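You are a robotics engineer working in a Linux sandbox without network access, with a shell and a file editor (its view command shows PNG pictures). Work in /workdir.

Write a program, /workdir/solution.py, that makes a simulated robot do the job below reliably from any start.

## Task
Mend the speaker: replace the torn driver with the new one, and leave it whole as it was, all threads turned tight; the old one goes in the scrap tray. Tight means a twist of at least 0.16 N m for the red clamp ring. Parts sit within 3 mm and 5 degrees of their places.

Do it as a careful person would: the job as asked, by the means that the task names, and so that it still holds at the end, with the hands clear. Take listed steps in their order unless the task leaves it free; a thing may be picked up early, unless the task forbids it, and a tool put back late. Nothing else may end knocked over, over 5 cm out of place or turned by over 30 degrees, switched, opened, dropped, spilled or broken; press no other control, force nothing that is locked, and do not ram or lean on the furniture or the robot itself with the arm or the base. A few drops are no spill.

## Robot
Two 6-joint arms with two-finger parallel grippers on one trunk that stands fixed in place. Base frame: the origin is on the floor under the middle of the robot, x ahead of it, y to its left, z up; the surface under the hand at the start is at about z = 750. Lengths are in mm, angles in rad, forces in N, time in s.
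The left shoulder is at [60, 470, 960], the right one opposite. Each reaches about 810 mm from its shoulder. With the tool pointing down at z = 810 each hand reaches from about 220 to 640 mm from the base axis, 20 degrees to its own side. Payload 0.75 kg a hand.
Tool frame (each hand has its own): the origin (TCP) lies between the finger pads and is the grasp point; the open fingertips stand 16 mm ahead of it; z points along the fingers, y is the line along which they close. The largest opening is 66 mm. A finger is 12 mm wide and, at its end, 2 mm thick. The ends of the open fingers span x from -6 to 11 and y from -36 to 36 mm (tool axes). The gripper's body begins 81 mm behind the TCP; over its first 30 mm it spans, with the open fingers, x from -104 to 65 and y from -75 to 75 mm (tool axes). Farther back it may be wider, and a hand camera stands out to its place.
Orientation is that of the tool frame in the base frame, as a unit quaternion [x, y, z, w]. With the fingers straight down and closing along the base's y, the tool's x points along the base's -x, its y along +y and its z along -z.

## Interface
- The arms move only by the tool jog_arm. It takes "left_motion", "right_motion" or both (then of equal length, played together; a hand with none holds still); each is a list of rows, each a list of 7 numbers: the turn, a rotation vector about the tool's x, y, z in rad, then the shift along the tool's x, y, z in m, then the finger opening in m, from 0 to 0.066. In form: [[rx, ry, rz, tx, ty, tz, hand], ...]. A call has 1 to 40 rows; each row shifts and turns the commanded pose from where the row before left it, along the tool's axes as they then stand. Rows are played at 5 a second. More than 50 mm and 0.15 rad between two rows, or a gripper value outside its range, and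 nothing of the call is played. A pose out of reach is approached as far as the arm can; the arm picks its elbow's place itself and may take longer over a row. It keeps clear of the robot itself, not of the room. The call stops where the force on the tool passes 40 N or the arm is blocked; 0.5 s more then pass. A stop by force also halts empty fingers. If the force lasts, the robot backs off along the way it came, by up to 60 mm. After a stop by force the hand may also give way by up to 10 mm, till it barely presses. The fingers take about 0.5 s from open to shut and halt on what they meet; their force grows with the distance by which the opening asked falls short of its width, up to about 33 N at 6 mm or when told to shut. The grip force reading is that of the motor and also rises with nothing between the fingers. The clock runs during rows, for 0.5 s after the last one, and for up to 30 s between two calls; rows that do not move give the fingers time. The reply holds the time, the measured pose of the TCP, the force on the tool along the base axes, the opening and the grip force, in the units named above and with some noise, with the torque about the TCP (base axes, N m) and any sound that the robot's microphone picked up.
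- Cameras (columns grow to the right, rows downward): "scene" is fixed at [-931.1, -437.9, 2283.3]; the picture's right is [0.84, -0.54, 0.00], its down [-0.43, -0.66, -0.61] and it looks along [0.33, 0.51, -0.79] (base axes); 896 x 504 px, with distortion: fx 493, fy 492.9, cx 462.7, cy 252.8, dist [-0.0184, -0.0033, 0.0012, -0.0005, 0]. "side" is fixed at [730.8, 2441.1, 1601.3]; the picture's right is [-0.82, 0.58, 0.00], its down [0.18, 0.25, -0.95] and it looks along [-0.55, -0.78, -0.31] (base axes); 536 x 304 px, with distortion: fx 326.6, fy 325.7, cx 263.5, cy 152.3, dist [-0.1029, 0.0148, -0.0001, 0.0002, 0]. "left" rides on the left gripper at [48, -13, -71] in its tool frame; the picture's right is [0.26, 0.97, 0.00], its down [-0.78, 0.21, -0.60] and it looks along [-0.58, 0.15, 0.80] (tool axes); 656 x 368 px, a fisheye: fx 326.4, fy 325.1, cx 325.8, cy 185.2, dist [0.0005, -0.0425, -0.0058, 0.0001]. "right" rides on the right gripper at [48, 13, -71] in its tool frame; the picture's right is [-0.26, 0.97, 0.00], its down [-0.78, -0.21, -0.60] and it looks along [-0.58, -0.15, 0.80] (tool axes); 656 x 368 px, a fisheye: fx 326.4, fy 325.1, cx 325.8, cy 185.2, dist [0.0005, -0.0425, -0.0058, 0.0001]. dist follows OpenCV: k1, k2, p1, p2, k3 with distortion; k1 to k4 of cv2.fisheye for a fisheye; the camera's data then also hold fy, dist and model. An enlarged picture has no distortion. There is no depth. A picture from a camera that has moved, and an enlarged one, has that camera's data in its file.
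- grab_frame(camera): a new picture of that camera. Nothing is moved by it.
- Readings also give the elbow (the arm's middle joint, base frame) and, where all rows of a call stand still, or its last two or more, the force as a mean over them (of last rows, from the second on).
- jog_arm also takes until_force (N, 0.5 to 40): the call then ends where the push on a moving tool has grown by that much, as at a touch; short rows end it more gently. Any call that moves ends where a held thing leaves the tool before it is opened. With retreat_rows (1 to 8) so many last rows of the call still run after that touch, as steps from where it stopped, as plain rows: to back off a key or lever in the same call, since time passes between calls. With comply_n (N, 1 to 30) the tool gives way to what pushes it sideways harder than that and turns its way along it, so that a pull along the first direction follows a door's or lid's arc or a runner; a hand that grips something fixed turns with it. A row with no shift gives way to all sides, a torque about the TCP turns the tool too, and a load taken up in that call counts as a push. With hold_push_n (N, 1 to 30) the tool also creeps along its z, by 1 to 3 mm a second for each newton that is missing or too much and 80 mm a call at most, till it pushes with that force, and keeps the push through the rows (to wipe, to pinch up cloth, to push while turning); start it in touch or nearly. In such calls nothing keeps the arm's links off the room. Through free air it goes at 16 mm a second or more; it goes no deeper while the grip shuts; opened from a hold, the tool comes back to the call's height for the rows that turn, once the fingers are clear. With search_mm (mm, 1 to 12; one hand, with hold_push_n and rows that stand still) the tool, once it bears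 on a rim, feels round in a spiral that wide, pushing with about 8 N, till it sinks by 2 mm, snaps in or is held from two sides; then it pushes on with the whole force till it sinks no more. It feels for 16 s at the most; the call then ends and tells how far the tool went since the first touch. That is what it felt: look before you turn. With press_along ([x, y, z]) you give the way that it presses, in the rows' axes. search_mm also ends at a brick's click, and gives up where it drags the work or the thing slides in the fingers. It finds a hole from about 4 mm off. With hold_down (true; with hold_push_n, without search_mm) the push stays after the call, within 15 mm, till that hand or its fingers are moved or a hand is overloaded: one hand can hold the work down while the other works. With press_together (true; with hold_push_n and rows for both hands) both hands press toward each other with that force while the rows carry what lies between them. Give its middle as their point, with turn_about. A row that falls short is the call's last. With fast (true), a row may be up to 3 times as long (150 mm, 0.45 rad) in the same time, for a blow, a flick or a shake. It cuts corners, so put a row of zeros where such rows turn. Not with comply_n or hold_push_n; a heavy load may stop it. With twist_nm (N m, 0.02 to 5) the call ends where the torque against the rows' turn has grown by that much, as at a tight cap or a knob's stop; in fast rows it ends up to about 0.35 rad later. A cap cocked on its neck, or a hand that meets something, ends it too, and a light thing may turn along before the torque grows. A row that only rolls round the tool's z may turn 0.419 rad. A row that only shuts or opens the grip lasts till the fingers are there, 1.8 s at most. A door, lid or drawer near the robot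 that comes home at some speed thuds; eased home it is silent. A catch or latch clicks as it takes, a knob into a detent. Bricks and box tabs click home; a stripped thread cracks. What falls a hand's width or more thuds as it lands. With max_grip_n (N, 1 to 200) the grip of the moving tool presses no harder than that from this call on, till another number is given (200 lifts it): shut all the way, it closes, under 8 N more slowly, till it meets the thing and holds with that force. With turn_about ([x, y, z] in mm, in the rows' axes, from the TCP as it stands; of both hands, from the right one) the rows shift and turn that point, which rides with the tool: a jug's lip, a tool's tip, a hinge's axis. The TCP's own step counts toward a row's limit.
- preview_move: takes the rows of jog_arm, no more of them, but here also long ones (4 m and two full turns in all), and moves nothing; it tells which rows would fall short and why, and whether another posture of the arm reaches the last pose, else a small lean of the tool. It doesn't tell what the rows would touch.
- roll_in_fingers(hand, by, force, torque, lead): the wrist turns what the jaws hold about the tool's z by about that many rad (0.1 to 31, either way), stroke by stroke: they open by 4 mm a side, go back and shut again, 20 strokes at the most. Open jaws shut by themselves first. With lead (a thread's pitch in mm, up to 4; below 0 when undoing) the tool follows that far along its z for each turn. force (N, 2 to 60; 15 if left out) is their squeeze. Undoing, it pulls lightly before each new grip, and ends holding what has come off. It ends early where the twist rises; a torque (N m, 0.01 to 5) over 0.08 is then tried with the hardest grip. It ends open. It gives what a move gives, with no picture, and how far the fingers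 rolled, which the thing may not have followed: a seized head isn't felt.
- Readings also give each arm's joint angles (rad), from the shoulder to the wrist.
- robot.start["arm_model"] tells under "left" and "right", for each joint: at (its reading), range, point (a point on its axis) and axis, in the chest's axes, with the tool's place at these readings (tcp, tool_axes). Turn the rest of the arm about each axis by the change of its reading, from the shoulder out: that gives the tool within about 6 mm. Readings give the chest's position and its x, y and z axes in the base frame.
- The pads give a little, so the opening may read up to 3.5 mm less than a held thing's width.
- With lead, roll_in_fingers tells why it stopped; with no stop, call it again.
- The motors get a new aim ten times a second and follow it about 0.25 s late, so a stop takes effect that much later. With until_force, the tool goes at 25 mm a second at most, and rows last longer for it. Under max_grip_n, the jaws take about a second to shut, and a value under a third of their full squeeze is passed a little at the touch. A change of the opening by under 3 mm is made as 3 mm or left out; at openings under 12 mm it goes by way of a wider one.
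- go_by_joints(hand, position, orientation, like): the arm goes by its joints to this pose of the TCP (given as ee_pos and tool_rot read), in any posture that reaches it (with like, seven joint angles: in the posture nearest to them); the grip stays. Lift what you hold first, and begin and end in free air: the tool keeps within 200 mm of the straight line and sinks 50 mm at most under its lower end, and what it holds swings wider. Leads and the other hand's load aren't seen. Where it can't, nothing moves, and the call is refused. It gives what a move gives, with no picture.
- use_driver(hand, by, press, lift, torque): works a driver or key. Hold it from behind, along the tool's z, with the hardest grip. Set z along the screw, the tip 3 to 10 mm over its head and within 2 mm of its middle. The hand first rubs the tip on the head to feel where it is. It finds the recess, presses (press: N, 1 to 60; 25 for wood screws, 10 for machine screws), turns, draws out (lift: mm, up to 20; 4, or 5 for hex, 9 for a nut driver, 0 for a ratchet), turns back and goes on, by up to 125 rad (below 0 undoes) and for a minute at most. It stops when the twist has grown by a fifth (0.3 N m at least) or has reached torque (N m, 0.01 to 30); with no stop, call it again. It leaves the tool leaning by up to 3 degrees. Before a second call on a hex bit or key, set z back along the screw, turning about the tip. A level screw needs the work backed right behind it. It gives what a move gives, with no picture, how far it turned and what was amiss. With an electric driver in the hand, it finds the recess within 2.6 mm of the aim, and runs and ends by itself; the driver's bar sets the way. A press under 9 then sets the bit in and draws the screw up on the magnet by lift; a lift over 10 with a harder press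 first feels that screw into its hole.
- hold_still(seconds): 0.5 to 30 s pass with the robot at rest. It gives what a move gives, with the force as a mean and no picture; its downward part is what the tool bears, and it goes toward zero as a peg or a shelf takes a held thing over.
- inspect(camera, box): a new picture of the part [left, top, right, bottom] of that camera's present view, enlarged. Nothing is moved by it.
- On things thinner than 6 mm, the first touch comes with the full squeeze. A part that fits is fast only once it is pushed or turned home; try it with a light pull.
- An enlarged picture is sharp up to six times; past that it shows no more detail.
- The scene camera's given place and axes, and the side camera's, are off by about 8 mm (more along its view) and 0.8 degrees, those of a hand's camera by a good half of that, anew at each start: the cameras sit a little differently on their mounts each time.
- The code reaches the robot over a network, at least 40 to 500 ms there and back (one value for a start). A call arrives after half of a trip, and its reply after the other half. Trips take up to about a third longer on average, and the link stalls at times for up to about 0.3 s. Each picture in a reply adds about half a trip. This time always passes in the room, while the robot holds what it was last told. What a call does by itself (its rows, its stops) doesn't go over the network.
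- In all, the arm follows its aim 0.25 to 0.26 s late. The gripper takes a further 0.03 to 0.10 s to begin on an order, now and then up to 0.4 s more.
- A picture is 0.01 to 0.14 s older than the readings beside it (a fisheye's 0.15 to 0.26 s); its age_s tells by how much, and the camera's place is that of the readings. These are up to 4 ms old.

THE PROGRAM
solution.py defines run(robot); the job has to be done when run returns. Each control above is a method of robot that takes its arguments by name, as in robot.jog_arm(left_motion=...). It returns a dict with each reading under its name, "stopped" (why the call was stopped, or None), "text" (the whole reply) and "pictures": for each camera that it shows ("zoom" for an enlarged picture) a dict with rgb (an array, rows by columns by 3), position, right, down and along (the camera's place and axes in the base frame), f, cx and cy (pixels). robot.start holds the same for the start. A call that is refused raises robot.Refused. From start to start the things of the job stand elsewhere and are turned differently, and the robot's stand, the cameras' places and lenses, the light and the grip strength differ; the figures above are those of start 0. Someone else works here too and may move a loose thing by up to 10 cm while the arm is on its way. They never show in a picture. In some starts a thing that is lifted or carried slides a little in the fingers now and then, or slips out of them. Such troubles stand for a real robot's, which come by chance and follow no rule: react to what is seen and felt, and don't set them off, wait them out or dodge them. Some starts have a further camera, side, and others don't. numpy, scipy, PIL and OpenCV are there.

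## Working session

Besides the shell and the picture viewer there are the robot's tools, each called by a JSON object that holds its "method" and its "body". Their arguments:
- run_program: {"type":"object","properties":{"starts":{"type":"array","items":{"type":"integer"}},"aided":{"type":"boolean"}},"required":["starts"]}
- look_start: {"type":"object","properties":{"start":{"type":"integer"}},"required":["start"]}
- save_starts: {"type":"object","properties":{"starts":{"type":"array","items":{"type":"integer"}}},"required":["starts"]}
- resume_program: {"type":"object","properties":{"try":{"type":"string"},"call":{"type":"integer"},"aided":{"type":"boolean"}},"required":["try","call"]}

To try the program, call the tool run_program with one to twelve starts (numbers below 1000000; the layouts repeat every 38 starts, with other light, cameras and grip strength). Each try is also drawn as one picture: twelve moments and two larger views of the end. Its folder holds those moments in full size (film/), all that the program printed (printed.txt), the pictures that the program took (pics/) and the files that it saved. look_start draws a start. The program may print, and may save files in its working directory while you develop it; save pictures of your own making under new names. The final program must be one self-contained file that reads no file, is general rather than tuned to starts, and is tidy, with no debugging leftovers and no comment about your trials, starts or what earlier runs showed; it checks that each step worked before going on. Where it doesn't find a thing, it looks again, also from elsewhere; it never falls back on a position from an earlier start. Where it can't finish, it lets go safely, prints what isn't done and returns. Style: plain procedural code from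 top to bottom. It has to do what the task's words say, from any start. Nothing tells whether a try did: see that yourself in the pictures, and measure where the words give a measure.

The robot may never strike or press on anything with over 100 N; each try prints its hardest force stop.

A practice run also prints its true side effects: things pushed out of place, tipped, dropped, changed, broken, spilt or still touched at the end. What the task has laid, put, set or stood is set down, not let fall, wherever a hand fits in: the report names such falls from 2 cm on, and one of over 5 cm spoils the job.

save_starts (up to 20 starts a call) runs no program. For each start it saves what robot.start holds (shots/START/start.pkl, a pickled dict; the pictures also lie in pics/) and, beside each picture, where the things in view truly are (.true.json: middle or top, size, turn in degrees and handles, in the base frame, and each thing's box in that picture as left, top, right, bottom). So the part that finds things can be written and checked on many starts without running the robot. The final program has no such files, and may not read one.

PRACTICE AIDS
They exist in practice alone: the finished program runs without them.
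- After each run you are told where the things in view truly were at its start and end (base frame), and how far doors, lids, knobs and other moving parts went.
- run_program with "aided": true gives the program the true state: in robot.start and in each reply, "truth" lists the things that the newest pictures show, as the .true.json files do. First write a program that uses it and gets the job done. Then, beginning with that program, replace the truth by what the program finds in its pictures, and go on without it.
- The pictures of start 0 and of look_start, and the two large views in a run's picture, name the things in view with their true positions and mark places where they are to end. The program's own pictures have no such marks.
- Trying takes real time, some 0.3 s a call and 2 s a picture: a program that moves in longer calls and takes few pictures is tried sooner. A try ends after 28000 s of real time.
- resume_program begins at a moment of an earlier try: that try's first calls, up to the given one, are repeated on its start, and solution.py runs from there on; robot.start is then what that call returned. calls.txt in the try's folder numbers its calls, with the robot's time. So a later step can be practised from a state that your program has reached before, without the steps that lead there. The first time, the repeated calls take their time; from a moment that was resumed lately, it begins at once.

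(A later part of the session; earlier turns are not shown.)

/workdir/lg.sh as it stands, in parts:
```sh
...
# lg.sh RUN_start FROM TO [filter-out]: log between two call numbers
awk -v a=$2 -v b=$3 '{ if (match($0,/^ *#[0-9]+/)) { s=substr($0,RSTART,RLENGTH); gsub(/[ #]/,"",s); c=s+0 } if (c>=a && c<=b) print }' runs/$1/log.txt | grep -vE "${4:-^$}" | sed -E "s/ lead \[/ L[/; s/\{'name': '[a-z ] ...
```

```bash
cd /workdir; grep -h "see_held" runs/052_*/log.txt | grep -E "speaker|grille" | sed -E "s/\{'name': '[a-z ]*', //; s/'size': [^]]*\], //; s/  +/ /g" | cut -c1-150 | head -60
```

```text
 see_held False [-8.19 -0.12 8.01] tilt 0.4 [352.4 140.9 863.4 y-89] 'centre': [351.0, 140.0, 851.0], 'yaw': -89.0, 'tilt': 1, 'foot_top_z': [837.0, 8
 see_held False [-8.19 -0.12 8.01] tilt 0.2 [525.1 164.0 806.3 y-89] 'centre': [525.0, 161.0, 795.0], 'yaw': -90.0, 'tilt': 1, 'foot_top_z': [781.0, 8
 see_held True [2.55 0.2 1.14] tilt 0.3 [529.3 165.0 782.1 y-89] 'centre': [528.0, 160.0, 770.0], 'yaw': -89.0, 'tilt': 0, 'foot_top_z': [757.0, 783.0
 see_held True [2.39 0.16 1.23] tilt 0.5 [345.3 81.1 863.8 y-90] 'centre': [342.0, 79.0, 850.0], 'yaw': -90.0, 'tilt': 0, 'foot_top_z': [837.0, 863.0]
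 see_held True [ 2.92 0.44 -24.85] tilt 0.4 [434.0 -44.2 814.5 y-64] 'centre': [436.0, -47.0, 800.0], 'yaw': -64.0, 'tilt': 0, 'foot_top_z': [787.0, 8
 see_held True [ 0.98 -0.02 -20.54] tilt 4.8 [417.5 -109.3 827.7 y-72] 'centre': [419.0, -112.0, 814.0], 'yaw': -73.0, 'tilt': 5, 'foot_top_z': [796.0
 see_held False [-7.45 -0.51 9.07] tilt 3.7 [394.4 -36.2 855.0 y-73] 'centre': [397.0, -37.0, 842.0], 'yaw': -73.0, 'tilt': 3, 'foot_top_z': [826.0, 8
 see_held False [-7.45 -0.51 9.07] tilt 0.2 [513.3 -38.1 832.2 y-73] 'centre': [516.0, -40.0, 818.0], 'yaw': -73.0, 'tilt': 1, 'foot_top_z': [804.0, 8
 see_held False [-21.97 0. 14.56] tilt 0.0 [519.6 -41.8 783.3 y-72] 'centre': [522.0, -44.0, 770.0], 'yaw': -72.0, 'tilt': 0, 'foot_top_z': [757.0, 78
 see_held False [-21.97 0. 14.56] tilt 0.2 [513.2 -126.3 809.1 y-90] 'centre': [515.0, -128.0, 796.0], 'yaw': -91.0, 'tilt': 0, 'foot_top_z': [783.0, 
 see_held True [ 3.33 -0.24 1.04] tilt 0.2 [518.2 -122.7 785.0 y-91] 'centre': [520.0, -124.0, 771.0], 'yaw': -91.0, 'tilt': 0, 'foot_top_z': [758.0, 
 see_held True [ 3.58 -0.24 0.98] tilt 0.6 [413.9 -105.2 865.4 y-74] 'centre': [416.0, -107.0, 852.0], 'yaw': -74.0, 'tilt': 1, 'foot_top_z': [838.0, 
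 see_held True [ 2.58 -0.04 -19.67] tilt 0.4 [413.5 -105.2 814.2 y-74] 'centre': [415.0, -108.0, 800.0], 'yaw': -74.0, 'tilt': 0, 'foot_top_z': [787.0
 see_held True [ 4.27 -0.18 3.33] tilt 0.8 [433.0 -47.5 815.0 y-64] 'centre': [435.0, -50.0, 801.0], 'yaw': -65.0, 'tilt': 1, 'foot_top_z': [787.0, 81
 see_held False [ -7.57 0. -18.05] tilt 0.0 [509.6 147.2 813.6 y-114] 'centre': [511.0, 149.0, 800.0], 'yaw': -114.0, 'tilt': 0, 'foot_top_z': [787.0,
 see_held False [ -7.57 0. -18.05] tilt 1.1 [357.3 -76.2 837.9 y-88] 'centre': [358.0, -74.0, 824.0], 'yaw': -88.0, 'tilt': 1, 'foot_top_z': [810.0, 8
 see_held False [-6.67 -0.39 9.1 ] tilt 1.4 [359.7 -147.3 858.5 y-88] 'centre': [360.0, -148.0, 848.0], 'yaw': -89.0, 'tilt': 1, 'foot_top_z': [833.0,
 see_held False [-6.67 -0.39 9.1 ] tilt 0.4 [524.1 -147.8 816.9 y-88] 'centre': [524.0, -148.0, 807.0], 'yaw': -88.0, 'tilt': 0, 'foot_top_z': [794.0,
 see_held True [ 2.88 -0.16 1.15] tilt 0.6 [528.6 -147.1 783.9 y-89] 'centre': [529.0, -148.0, 770.0], 'yaw': -89.0, 'tilt': 0, 'foot_top_z': [757.0, 
 see_held True [ 3.82 -0.1 3.96] tilt 0.9 [360.2 -72.3 862.7 y-87] 'centre': [360.0, -71.0, 848.0], 'yaw': -87.0, 'tilt': 1, 'foot_top_z': [834.0, 862
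 see_held False [ -7.71 0. -17.62] tilt 0.0 [362.2 -71.4 812.9 y-86] 'centre': [363.0, -70.0, 800.0], 'yaw': -87.0, 'tilt': 0, 'foot_top_z': [787.0, 8
 see_held False [ -7.71 0. -17.62] tilt 0.4 [511.4 147.4 837.4 y-114] 'centre': [512.0, 149.0, 824.0], 'yaw': -114.0, 'tilt': 0, 'foot_top_z': [811.0,
 see_held True [ 2.71 0.41 -21.89] tilt 0.3 [458.4 -82.3 814.2 y-84] 'centre': [457.0, -81.0, 800.0], 'yaw': -84.0, 'tilt': 0, 'foot_top_z': [787.0, 8
 see_held True [ 1.84 0.48 -21.77] tilt 1.0 [367.3 -76.6 831.7 y-84] 'centre': [366.0, -77.0, 818.0], 'yaw': -84.0, 'tilt': 1, 'foot_top_z': [803.0, 8
 see_held False [-8.37 0.47 8.35] tilt 0.3 [374.1 -147.3 861.8 y-83] 'centre': [376.0, -147.0, 849.0], 'yaw': -83.0, 'tilt': 0, 'foot_top_z': [836.0, 
 see_held False [-8.37 0.47 8.35] tilt 0.2 [512.2 -123.9 815.7 y-74] 'centre': [514.0, -123.0, 803.0], 'yaw': -74.0, 'tilt': 0, 'foot_top_z': [790.0, 
 see_held True [1.89 0.16 0.27] tilt 0.4 [515.6 -124.2 783.8 y-75] 'centre': [516.0, -123.0, 770.0], 'yaw': -74.0, 'tilt': 0, 'foot_top_z': [757.0, 78
 see_held True [1.98 0.27 0.24] tilt 0.7 [362.1 -86.1 865.7 y-83] 'centre': [362.0, -85.0, 852.0], 'yaw': -83.0, 'tilt': 0, 'foot_top_z': [839.0, 865.
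 see_held True [ 3.21 0.35 -19.71] tilt 0.3 [361.7 -86.1 814.3 y-83] 'centre': [362.0, -85.0, 800.0], 'yaw': -83.0, 'tilt': 0, 'foot_top_z': [787.0, 8
 see_held True [ 3.22 0.34 -19.64] tilt 0.4 [457.4 -82.7 836.5 y-83] 'centre': [458.0, -82.0, 822.0], 'yaw': -83.0, 'tilt': 1, 'foot_top_z': [809.0, 8
 see_held False [ -7.3 0. -17.24] tilt 0.0 [512.6 146.7 813.3 y-114] 'centre': [513.0, 147.0, 800.0], 'yaw': -114.0, 'tilt': 0, 'foot_top_z': [787.0, 
 see_held False [ -7.3 0. -17.24] tilt 1.0 [358.1 -75.6 835.2 y-88] 'centre': [358.0, -74.0, 821.0], 'yaw': -88.0, 'tilt': 1, 'foot_top_z': [807.0, 83
 see_held False [-7.93 0.24 8.6 ] tilt 2.6 [361.1 -152.5 859.6 y-87] 'centre': [363.0, -153.0, 848.0], 'yaw': -87.0, 'tilt': 2, 'foot_top_z': [832.0, 
 see_held False [-7.93 0.24 8.6 ] tilt 0.4 [463.2 -78.4 830.7 y-87] 'centre': [465.0, -78.0, 819.0], 'yaw': -87.0, 'tilt': 0, 'foot_top_z': [806.0, 83
 see_held True [3.17 0.06 1.41] tilt 0.1 [466.9 -76.7 784.2 y-88] 'centre': [468.0, -76.0, 770.0], 'yaw': -88.0, 'tilt': 0, 'foot_top_z': [757.0, 783.
 see_held True [3.51 0.05 1.42] tilt 0.2 [365.8 -80.6 863.8 y-88] 'centre': [366.0, -79.0, 849.0], 'yaw': -89.0, 'tilt': 0, 'foot_top_z': [836.0, 863.
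 see_held False [ -7.92 0. -17.46] tilt 0.0 [364.7 -79.9 812.8 y-88] 'centre': [365.0, -79.0, 800.0], 'yaw': -88.0, 'tilt': 0, 'foot_top_z': [787.0, 8
 see_held False [ -7.92 0. -17.46] tilt 0.0 [512.7 146.4 839.6 y-114] 'centre': [513.0, 147.0, 827.0], 'yaw': -114.0, 'tilt': 0, 'foot_top_z': [814.0,
 see_held False [ 3.61 0. -19.54] tilt 0.0 [489.8 99.3 813.3 y-126] 'centre': [494.0, 101.0, 800.0], 'yaw': -125.0, 'tilt': 0, 'foot_top_z': [787.0, 8
 see_held False [ 3.61 0. -19.54] tilt 0.9 [357.7 56.8 831.7 y-143] 'centre': [362.0, 59.0, 819.0], 'yaw': -142.0, 'tilt': 1, 'foot_top_z': [805.0, 83
 see_held False [-9.97 1.1 7.64] tilt 5.8 [301.8 7.4 859.1 y-148] 'centre': [308.0, 9.0, 848.0], 'yaw': -146.0, 'tilt': 5, 'foot_top_z': [830.0, 865.0
 see_held False [-9.97 1.1 7.64] tilt 1.2 [500.3 114.4 845.1 y-123] 'centre': [508.0, 117.0, 835.0], 'yaw': -122.0, 'tilt': 1, 'foot_top_z': [821.0, 8
 see_held True [3.8 0.42 2.79] tilt 0.4 [505.8 116.7 784.4 y-122] 'centre': [511.0, 119.0, 770.0], 'yaw': -121.0, 'tilt': 0, 'foot_top_z': [757.0, 783
 see_held True [3.89 0.44 3.14] tilt 0.2 [355.6 56.7 863.7 y-145] 'centre': [361.0, 59.0, 849.0], 'yaw': -145.0, 'tilt': 1, 'foot_top_z': [836.0, 863.
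 see_held False [ 3.01 0. -18.94] tilt 0.0 [351.8 59.2 813.1 y-145] 'centre': [358.0, 61.0, 800.0], 'yaw': -144.0, 'tilt': 0, 'foot_top_z': [787.0, 81
 see_held False [ 3.01 0. -18.94] tilt 0.2 [490.8 99.1 838.9 y-125] 'centre': [497.0, 101.0, 826.0], 'yaw': -124.0, 'tilt': 0, 'foot_top_z': [813.0, 8
 see_held False [ -6.66 0. -15.82] tilt 0.0 [448.6 37.9 812.8 y-124] 'centre': [453.0, 37.0, 800.0], 'yaw': -124.0, 'tilt': 0, 'foot_top_z': [787.0, 8
 see_held False [ -6.66 0. -15.82] tilt 0.2 [360.6 54.1 835.9 y-99] 'centre': [365.0, 53.0, 824.0], 'yaw': -99.0, 'tilt': 0, 'foot_top_z': [810.0, 837
 see_held False [-8.7 0.29 8.03] tilt 1.1 [348.1 -14.8 860.7 y-98] 'centre': [353.0, -17.0, 847.0], 'yaw': -98.0, 'tilt': 1, 'foot_top_z': [833.0, 861
 see_held False [-8.7 0.29 8.03] tilt 0.6 [334.7 199.4 857.5 y-106] 'centre': [340.0, 198.0, 847.0], 'yaw': -106.0, 'tilt': 0, 'foot_top_z': [834.0, 8
 see_held True [ 2.97 -0.1 1.35] tilt 0.3 [337.8 203.4 784.3 y-107] 'centre': [341.0, 202.0, 770.0], 'yaw': -107.0, 'tilt': 0, 'foot_top_z': [757.0, 7
 see_held True [ 3.11 -0.06 1.16] tilt 0.4 [355.6 65.7 862.8 y-104] 'centre': [359.0, 63.0, 849.0], 'yaw': -104.0, 'tilt': 0, 'foot_top_z': [836.0, 86
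 see_held False [ -6.86 0. -16.69] tilt 0.0 [354.9 64.6 812.4 y-104] 'centre': [359.0, 63.0, 800.0], 'yaw': -104.0, 'tilt': 0, 'foot_top_z': [787.0, 8
 see_held False [ -6.86 0. -16.69] tilt 0.4 [449.0 38.5 838.7 y-124] 'centre': [453.0, 36.0, 827.0], 'yaw': -124.0, 'tilt': 0, 'foot_top_z': [813.0, 8
 see_held False [ -8.08 0. -18.74] tilt 0.0 [386.9 -12.0 813.2 y-113] 'centre': [389.0, -18.0, 800.0], 'yaw': -113.0, 'tilt': 0, 'foot_top_z': [787.0,
 see_held False [ -8.08 0. -18.74] tilt 1.0 [357.0 58.4 833.7 y-96] 'centre': [360.0, 53.0, 821.0], 'yaw': -96.0, 'tilt': 1, 'foot_top_z': [807.0, 835
 see_held False [-7.42 0.64 9.77] tilt 2.4 [352.6 -19.8 857.3 y-94] 'centre': [355.0, -28.0, 840.0], 'yaw': -94.0, 'tilt': 4, 'foot_top_z': [822.0, 85
 see_held False [-7.42 0.64 9.77] tilt 0.4 [513.0 -114.5 811.2 y-94] 'centre': [514.0, -122.0, 793.0], 'yaw': -94.0, 'tilt': 2, 'foot_top_z': [778.0, 
 see_held False [-3.98 0. 3.83] tilt 0.0 [516.6 -112.0 783.2 y-94] 'centre': [517.0, -119.0, 770.0], 'yaw': -95.0, 'tilt': 0, 'foot_top_z': [757.0, 78
 see_held False [-3.98 0. 3.83] tilt 0.4 [465.2 66.6 807.2 y-104] 'centre': [468.0, 60.0, 795.0], 'yaw': -104.0, 'tilt': 0, 'foot_top_z': [781.0, 808.
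```

View /workdir/runs/052_start51/film.png

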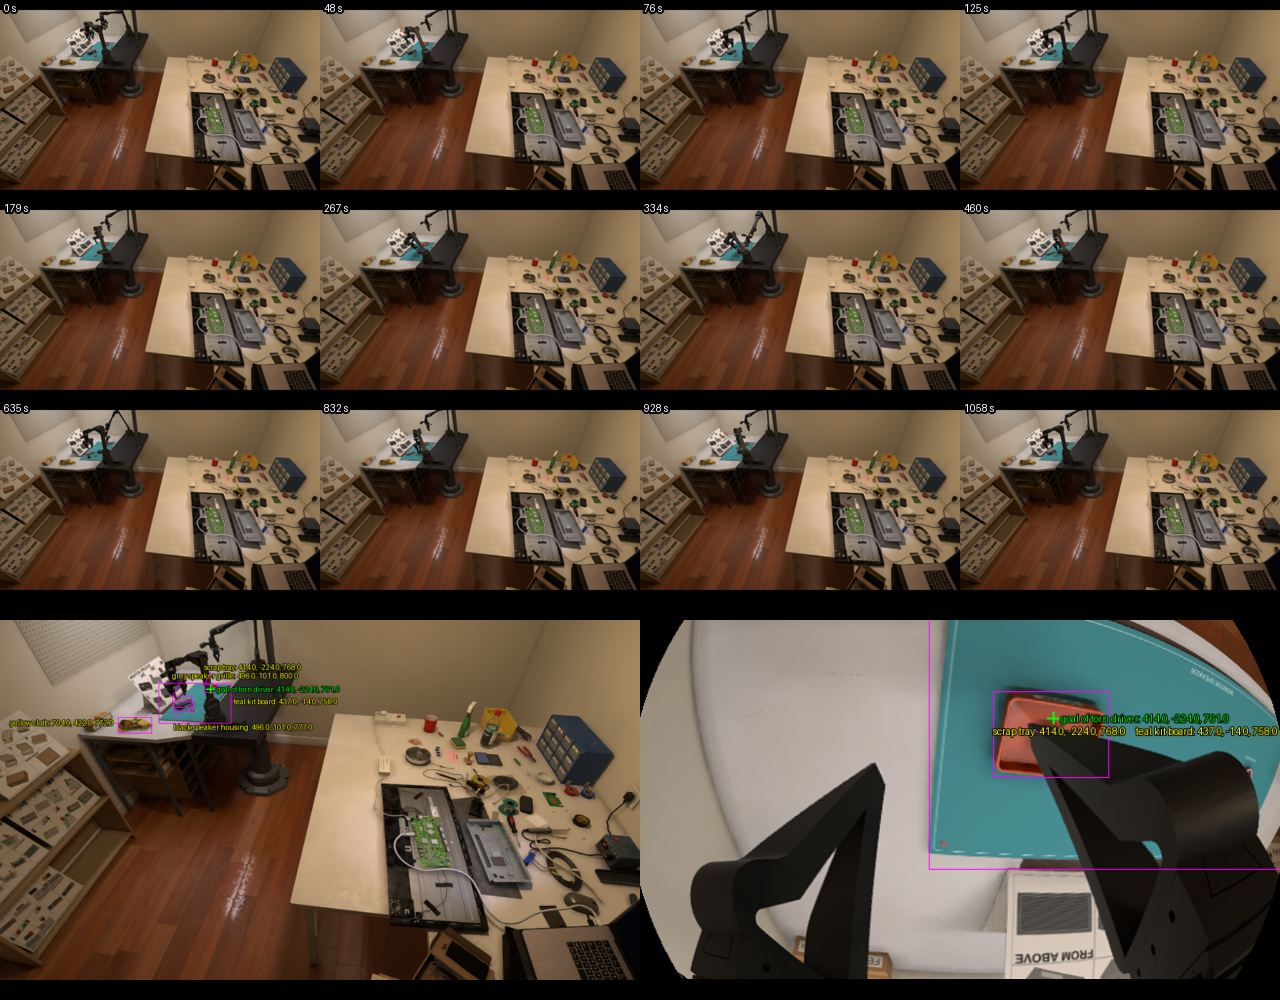

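```bash
cd /workdir && grep -n -E "looks_seated|PRINT|tighten" runs/052_start51/log.txt | cut -c1-220 | head -20; grep -n "torn" runs/052_start51/log.txt | tail -2 | cut -c1-250; sed -n 1,240p src/c_vis.py
```

```text
295:#256 t644 >> looks_seated right old driver (36,26,12)
301:#260 << looks_seated = True
335:#283 t699 >> looks_seated left new driver (2,2,2.50)
341:#287 << looks_seated = True
408:#339 t832 >>> tighten left
435:#364 <<< tighten = True
439:#367 t876 >> looks_seated left ring (2,2,1.50)
446:#372 << looks_seated = True
509:PRINT Once more: the grip has loosened the grille
557:PRINT The speaker is mended.
278:      see_held True [-2.27  0.25 10.3 ] tilt 0.2 [324.1 149.9 781.4 y-137] {'name': 'torn driver', 'centre': [330.0, 150.0, 769.0], 'size': [36.0, 36.0, 24.0], 'yaw': -138.0, 'tilt': 0, 'foot_top_z': [757.0, 781.0]}
287:      see_held True [-1.93  0.17 10.78] tilt 0.3 [406.3 -224.0 816.2 y-123] {'name': 'torn driver', 'centre': [414.0, -225.0, 802.0], 'size': [36.0, 36.0, 24.0], 'yaw': -125.0, 'tilt': 2, 'foot_top_z': [789.0, 815.0]}


# ---------------------------------------------------------------- pictures

def pixels(picture, X):
    """Pixels of points given in the camera's axes."""
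    X = np.atleast_2d(X)
    if picture.get("model") == "fisheye":
        r = np.hypot(X[:, 0], X[:, 1]) + 1e-9
        angle = np.arctan2(r, X[:, 2])
        scale = angle * np.polyval([*picture["dist"][::-1], 1], angle ** 2) / r
    else:
        scale = 1 / np.maximum(X[:, 2], 1e-3)
    return np.c_[picture["cx"] + picture["f"] * X[:, 0] * scale,
                 picture["cy"] + picture.get("fy", picture["f"]) * X[:, 1] * scale]


def sample(image, uv):
    uv = uv.astype(np.float32)
    return cv2.remap(image, uv[..., 0], uv[..., 1], cv2.INTER_LINEAR, borderMode=cv2.BORDER_REPLICATE)


def unseen(picture, uv):
    """Which pixels lie outside the picture or behind the hand."""
    size = np.array(picture["hidden"].shape[::-1])
    outside = ((uv < 2) | (uv > size - 3)).any(-1)
    outside |= np.hypot(uv[..., 0] - picture["cx"], uv[..., 1] - picture["cy"]) > 0.98 * picture["f"]
    return outside | (sample(picture["hidden"], uv) > 0)


def finger_corners(width, side):
    finger = np.array([[9.1, 0, 16], [-0.95, 0, 16], [9.1, 1.5, 16.25], [-0.95, 1.5, 16.25],
                       [13.65, 2.8, -14], [-11.2, 2.8, -14], [15.05, 15.05, -14], [-9.2, 15.05, -14]])
    return (finger + [0, width / 2, 0]) * [1, side, 1]


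def cover(picture, points):
    """Mark what lies behind the hull of these points (camera's axes) as hidden."""
    s = np.linspace(0, 1, 6)[:, None, None, None]
    X = (points[:, None] * s + points[None] * (1 - s)).reshape(-1, 3)
    uv = np.clip(pixels(picture, X[X[:, 2] > 8]), -3000, 3000).astype(np.int32)
    if len(uv) > 2:
        hull = cv2.convexHull(uv)
        cv2.fillConvexPoly(picture["hidden"], hull, 1)
        cv2.polylines(picture["hidden"], [hull], True, 1, 5)


def teal(colours):
    red, green, blue = np.moveaxis(colours, -1, 0)
    return (green > 1.3 * red + 4) & (blue > 1.1 * red + 4)


def reddish(colours, ratio=1.6):
    return colours[..., 0] > ratio * colours[..., 1:].max(-1)


def develop(picture, hand, fingers=True):
    arm = ARM[hand]
    picture = dict(picture, hand=hand, q=arm["q"].copy())
    picture["soft"] = cv2.GaussianBlur(picture["rgb"].astype(np.float32), (0, 0), 0.8)
    red, green, _ = np.vstack([picture["soft"][teal(picture["soft"])], [128, 255, 255]]).T
    picture.update(mat=np.percentile(green, 70), hue=np.median(red / green))   # the mat's brightness and colour
    picture["hidden"] = np.zeros(picture["rgb"].shape[:2], np.uint8)
    for side in (1, -1) if fingers else ():
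        finger = finger_corners(arm["width"], side)
        finger[4:] += 1.3 * (finger[4:] - finger[:4])
        cover(picture, put(inv(arm["mount"]), finger))
    return picture


def eye(picture):
    return true_camera(picture["hand"], picture["q"])


def photo(hand):
    reply = ROBOT["robot"].grab_frame(camera=hand)
    ROBOT["heard"] += str(reply.get("heard", ""))
    return develop(reply["pictures"][hand], hand)


# ---------------------------------------------------------------- fitting outlines
# An outline is a table of edge samples: point, tangent, outward direction, and the
# mix of red, green and blue that grows from inside to outside.

def straight(a, b, outward, colour, step=2.0, trim=1.5):
    a, b = np.array(a, float), np.array(b, float)
    length = np.linalg.norm(b - a)
    trim = min(trim, length / 3)
    s = np.linspace(trim, length - trim, max(2, int(length / step)))[:, None] / length
    return np.hstack([a + (b - a) * s, np.tile([*(b - a) / length, *outward, *colour], (len(s), 1))])


def circle(radius, colour, count=60, z=0.0):
    angle = np.arange(count) * 2 * np.pi / count
    out = np.c_[np.cos(angle), np.sin(angle), 0 * angle]
    return np.hstack([out * radius + z * UP, np.cross(UP, out), out, np.tile(colour, (count, 1))])


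def rectangle(a, b, colour, trim=2.5):
    return np.vstack([straight([-a, s * b, 0], [a, s * b, 0], [0, s, 0], colour, trim=trim) for s in (1, -1)]
                     + [straight([s * a, -b, 0], [s * a, b, 0], [s, 0, 0], colour, trim=trim) for s in (1, -1)])


def silhouette(body, viewer, colour, step=2.0, trim=1.5, open_end=()):
    rays = body - viewer
    ahead = (rays / np.linalg.norm(rays, axis=1)[:, None]).mean(0)
    across = np.linalg.svd(ahead[None])[2][1:]
    ring = ConvexHull(rays @ across.T / (rays @ ahead)[:, None]).vertices
    parts = []
    for i, j in zip(ring, np.roll(ring, -1)):
        if i not in open_end or j not in open_end:
            normal = np.cross(rays[i], rays[j])
            normal *= -np.sign(normal @ ahead) / np.linalg.norm(normal)
            parts.append(straight(body[i], body[j], normal, colour, step, trim))
    return np.vstack(parts)


def project(picture, T, table):
    """For each sample: its pixel, and the picture's directions along the edge and outward."""
    uv = pixels(picture, put(T, table[:, :3]))
    along = pixels(picture, put(T, table[:, :3] + 0.05 * table[:, 3:6])) - uv
    along /= np.linalg.norm(along, axis=1)[:, None] + 1e-12
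    normal = np.c_[along[:, 1], -along[:, 0]]
    outward = pixels(picture, put(T, table[:, :3] + 0.05 * table[:, 6:9])) - uv
    return uv, along, normal * np.where((outward * normal).sum(1) < 0, -1, 1)[:, None]


def find_edges(picture, T, table, reach, least):
    """For each sample: the strongest edge across it within reach (mm), its normal, whether found, whether in view."""
    X = put(T, table[:, :3])
    uv, along, normal = project(picture, T, table)
    half = int(np.ceil(max(2.5, reach * picture["f"] / np.median(np.linalg.norm(X, axis=1))))) + 2
    steps = np.arange(-half, half + 1)
    spots = uv[:, None] + steps[None, :, None] * normal[:, None]
    colours = sum(sample(picture["soft"], spots + k * along[:, None]) for k in range(-2, 3)) / 5
    on_white = (colours[:, -1, :2] > picture["mat"] * np.array([1.3, 1.15])).all(1)
    slope = np.gradient((colours * np.where(on_white[:, None], [0, 1, 0], table[:, 9:12])[:, None]).sum(2), axis=1)
    blind = unseen(picture, spots)
    k = np.argmax((np.where(blind, 0, slope) * (1 - 0.5 * (steps / half) ** 2))[:, 1:-1], 1) + 1
    i = np.arange(len(k))
    a, b, c = slope[i, k - 1], slope[i, k], slope[i, k + 1]
    in_view = ~blind[:, half] & (X[:, 2] > 5)
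    found = in_view & (b >= least) & (b >= a) & (b >= c) & ~blind[i, k]
    offset = steps[k] + 0.5 * (a - c) / np.minimum(a - 2 * b + c, -1e-6)
    return uv + offset[:, None] * normal, normal, found, in_view


def fit(picture, guess, shape, reaches, doubt, least=2.0, prior=None):
    """Fit a shape (a function of the viewer's place that gives its outline); poses are in the camera's axes."""
    T, prior = guess, guess if prior is None else prior
    hold = np.asarray(doubt, float) ** -2
    for reach in reaches:
        table = shape(inv(T)[:3, 3])
        edges, normal, found, in_view = find_edges(picture, T, table, reach, least)
        if found.sum() < 12:
            return {"pose": T, "match": 0.0, "shown": 0.0, "outline": table}
        points, edges, normal = table[found, :3], edges[found], normal[found]
        per_mm = picture["f"] / np.median(np.linalg.norm(put(T, points), axis=1))
        for share in (0.5, 0.35, 0.25, 0.2, 0.15, 0.15):
            r, *moved = [((pixels(picture, put(T @ nudge(d), points)) - edges) * normal).sum(1)
                         for d in np.vstack([np.zeros(6), 1e-4 * np.eye(6)])]
            J = (np.array(moved) - r).T / 1e-4
            width = max(0.5, share * reach * per_mm)
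            weight = (1 + (r / width) ** 2) ** -2 / (2 * width) ** 2
            firmness = J.T @ (J * weight[:, None])
            T = T @ nudge(-np.linalg.solve(firmness + np.diag(hold),
                                           J.T @ (weight * r) + hold * gap_between(prior, T)))
    close = np.abs(r) < max(1.0, 0.35 * per_mm)
    return {"pose": T, "match": close.sum() / in_view.sum(), "shown": in_view.mean(),
            "firmness": firmness, "outline": table}


def find_mount(picture):
    """Find the camera's true place on the hand from the fingers' outlines."""
    hand = picture["hand"]

    def fingers(viewer):
        return np.vstack([silhouette(finger_corners(ARM[hand]["width"], side), viewer, (0.33, 0.33, 0.33),
                                     0.7, 0.7, (4, 5, 6, 7)) for side in (1, -1)])

    given = inv(MOUNT[hand])
    fits = [fit(picture, given @ shift(x, y, 0), fingers, (6, 4, 2, 1, 0.5), [5] * 3 + [0.006] * 3, prior=given)
            for x in (0, -6, 6) for y in (0, -6, 6)]
    best = max(fits, key=lambda f: f["match"])
    if best["match"] > 0.6:
        ARM[hand]["mount"] = inv(best["pose"])
    return best["match"]


# ---------------------------------------------------------------- calibration
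# A hand's fault holds six joint offsets, six sags and what is left of its camera's misplacement.

FAULT_SIZE = np.array([0.02, 0.02, 0.02, 0.06, 0.03, 0.06, 1e-5, 0.01, 0.01, 0.01, 0.01, 1e-5,
                       0.3, 0.3, 0.3, 0.004, 0.004, 0.004])
SIGHT_NOISE = np.array([0.25, 0.25, 0.3, 0.002, 0.002, 0.002])


def spot_pose(spot):
    return upright(spot[0], spot[1], MAT + HEIGHT["speaker"], spot[2])


def add_sighting(picture, result, spot):
    """Note a sighting of the closed speaker, which stands at spot (x, y, yaw)."""
    spread = np.linalg.inv(result["firmness"] * 4 + np.diag([1e-4] * 3 + [1e-2] * 3)) + np.diag(SIGHT_NOISE ** 2)
    ROBOT["sightings"].append({"hand": picture["hand"], "q": picture["q"], "pose": result["pose"], "spot": spot,
                               "weight": np.linalg.cholesky(np.linalg.inv(spread)).T})


def adjust():
    """Fit both arms' faults and the speaker's spots to all sightings."""
    spots = {id(sight["spot"]): sight["spot"] for sight in ROBOT["sightings"]}
    hold = np.r_[FAULT_SIZE, FAULT_SIZE, np.tile([1e3, 1e3, 10], len(spots))] ** -2
    for rounds in range(7):
        normal, pull = np.diag(hold), np.zeros(len(hold))
        pull[:36] = hold[:36] * np.r_[ARM["left"]["fault"], ARM["right"]["fault"]]
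        for sight in ROBOT["sightings"]:
            r, J = sight_error(sight)
            first = 36 + 3 * list(spots).index(id(sight["spot"]))
            columns = np.r_[18 * HANDS.index(sight["hand"]) + np.arange(18), first + np.arange(3)]
            trust = 1 if rounds < 3 else 1 / (1 + r @ r / 30)
            normal[np.ix_(columns, columns)] += trust * J.T @ J
            pull[columns] += trust * J.T @ r
        step = -np.linalg.solve(normal, pull)
        for k, hand in enumerate(HANDS):
            ARM[hand]["fault"] = ARM[hand]["fault"] + step[18 * k:18 * k + 18]
        for k, spot in enumerate(spots.values()):
            spot[:] += step[36 + 3 * k:39 + 3 * k]


def sight_error(sight):
    """A sighting's weighted error, and how the hand's fault and the thing's place change it."""
    hand, q = sight["hand"], sight["q"]
    T, J = true_tool(hand, q)
    camera, thing = true_camera(hand, q), spot_pose(sight["spot"])
    R, view = thing[:3, :3], camera[:3, :3]
    joints = np.vstack([J[:3] + np.cross(J[3:].T, thing[:3, 3] - T[:3, 3]).T, J[3:]])
    mount = np.block([[view, np.cross(view.T, thing[:3, 3] - camera[:3, 3]).T], [np.zeros((3, 3)), view]])
    moves = np.hstack([-joints, -joints * J[2] / 500, -mount, np.eye(6)[:, [0, 1, 5]]])
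    moves = np.vstack([R.T @ moves[:3], R.T @ moves[3:]])
    return sight["weight"] @ gap_between(camera @ sight["pose"], thing), sight["weight"] @ moves
```

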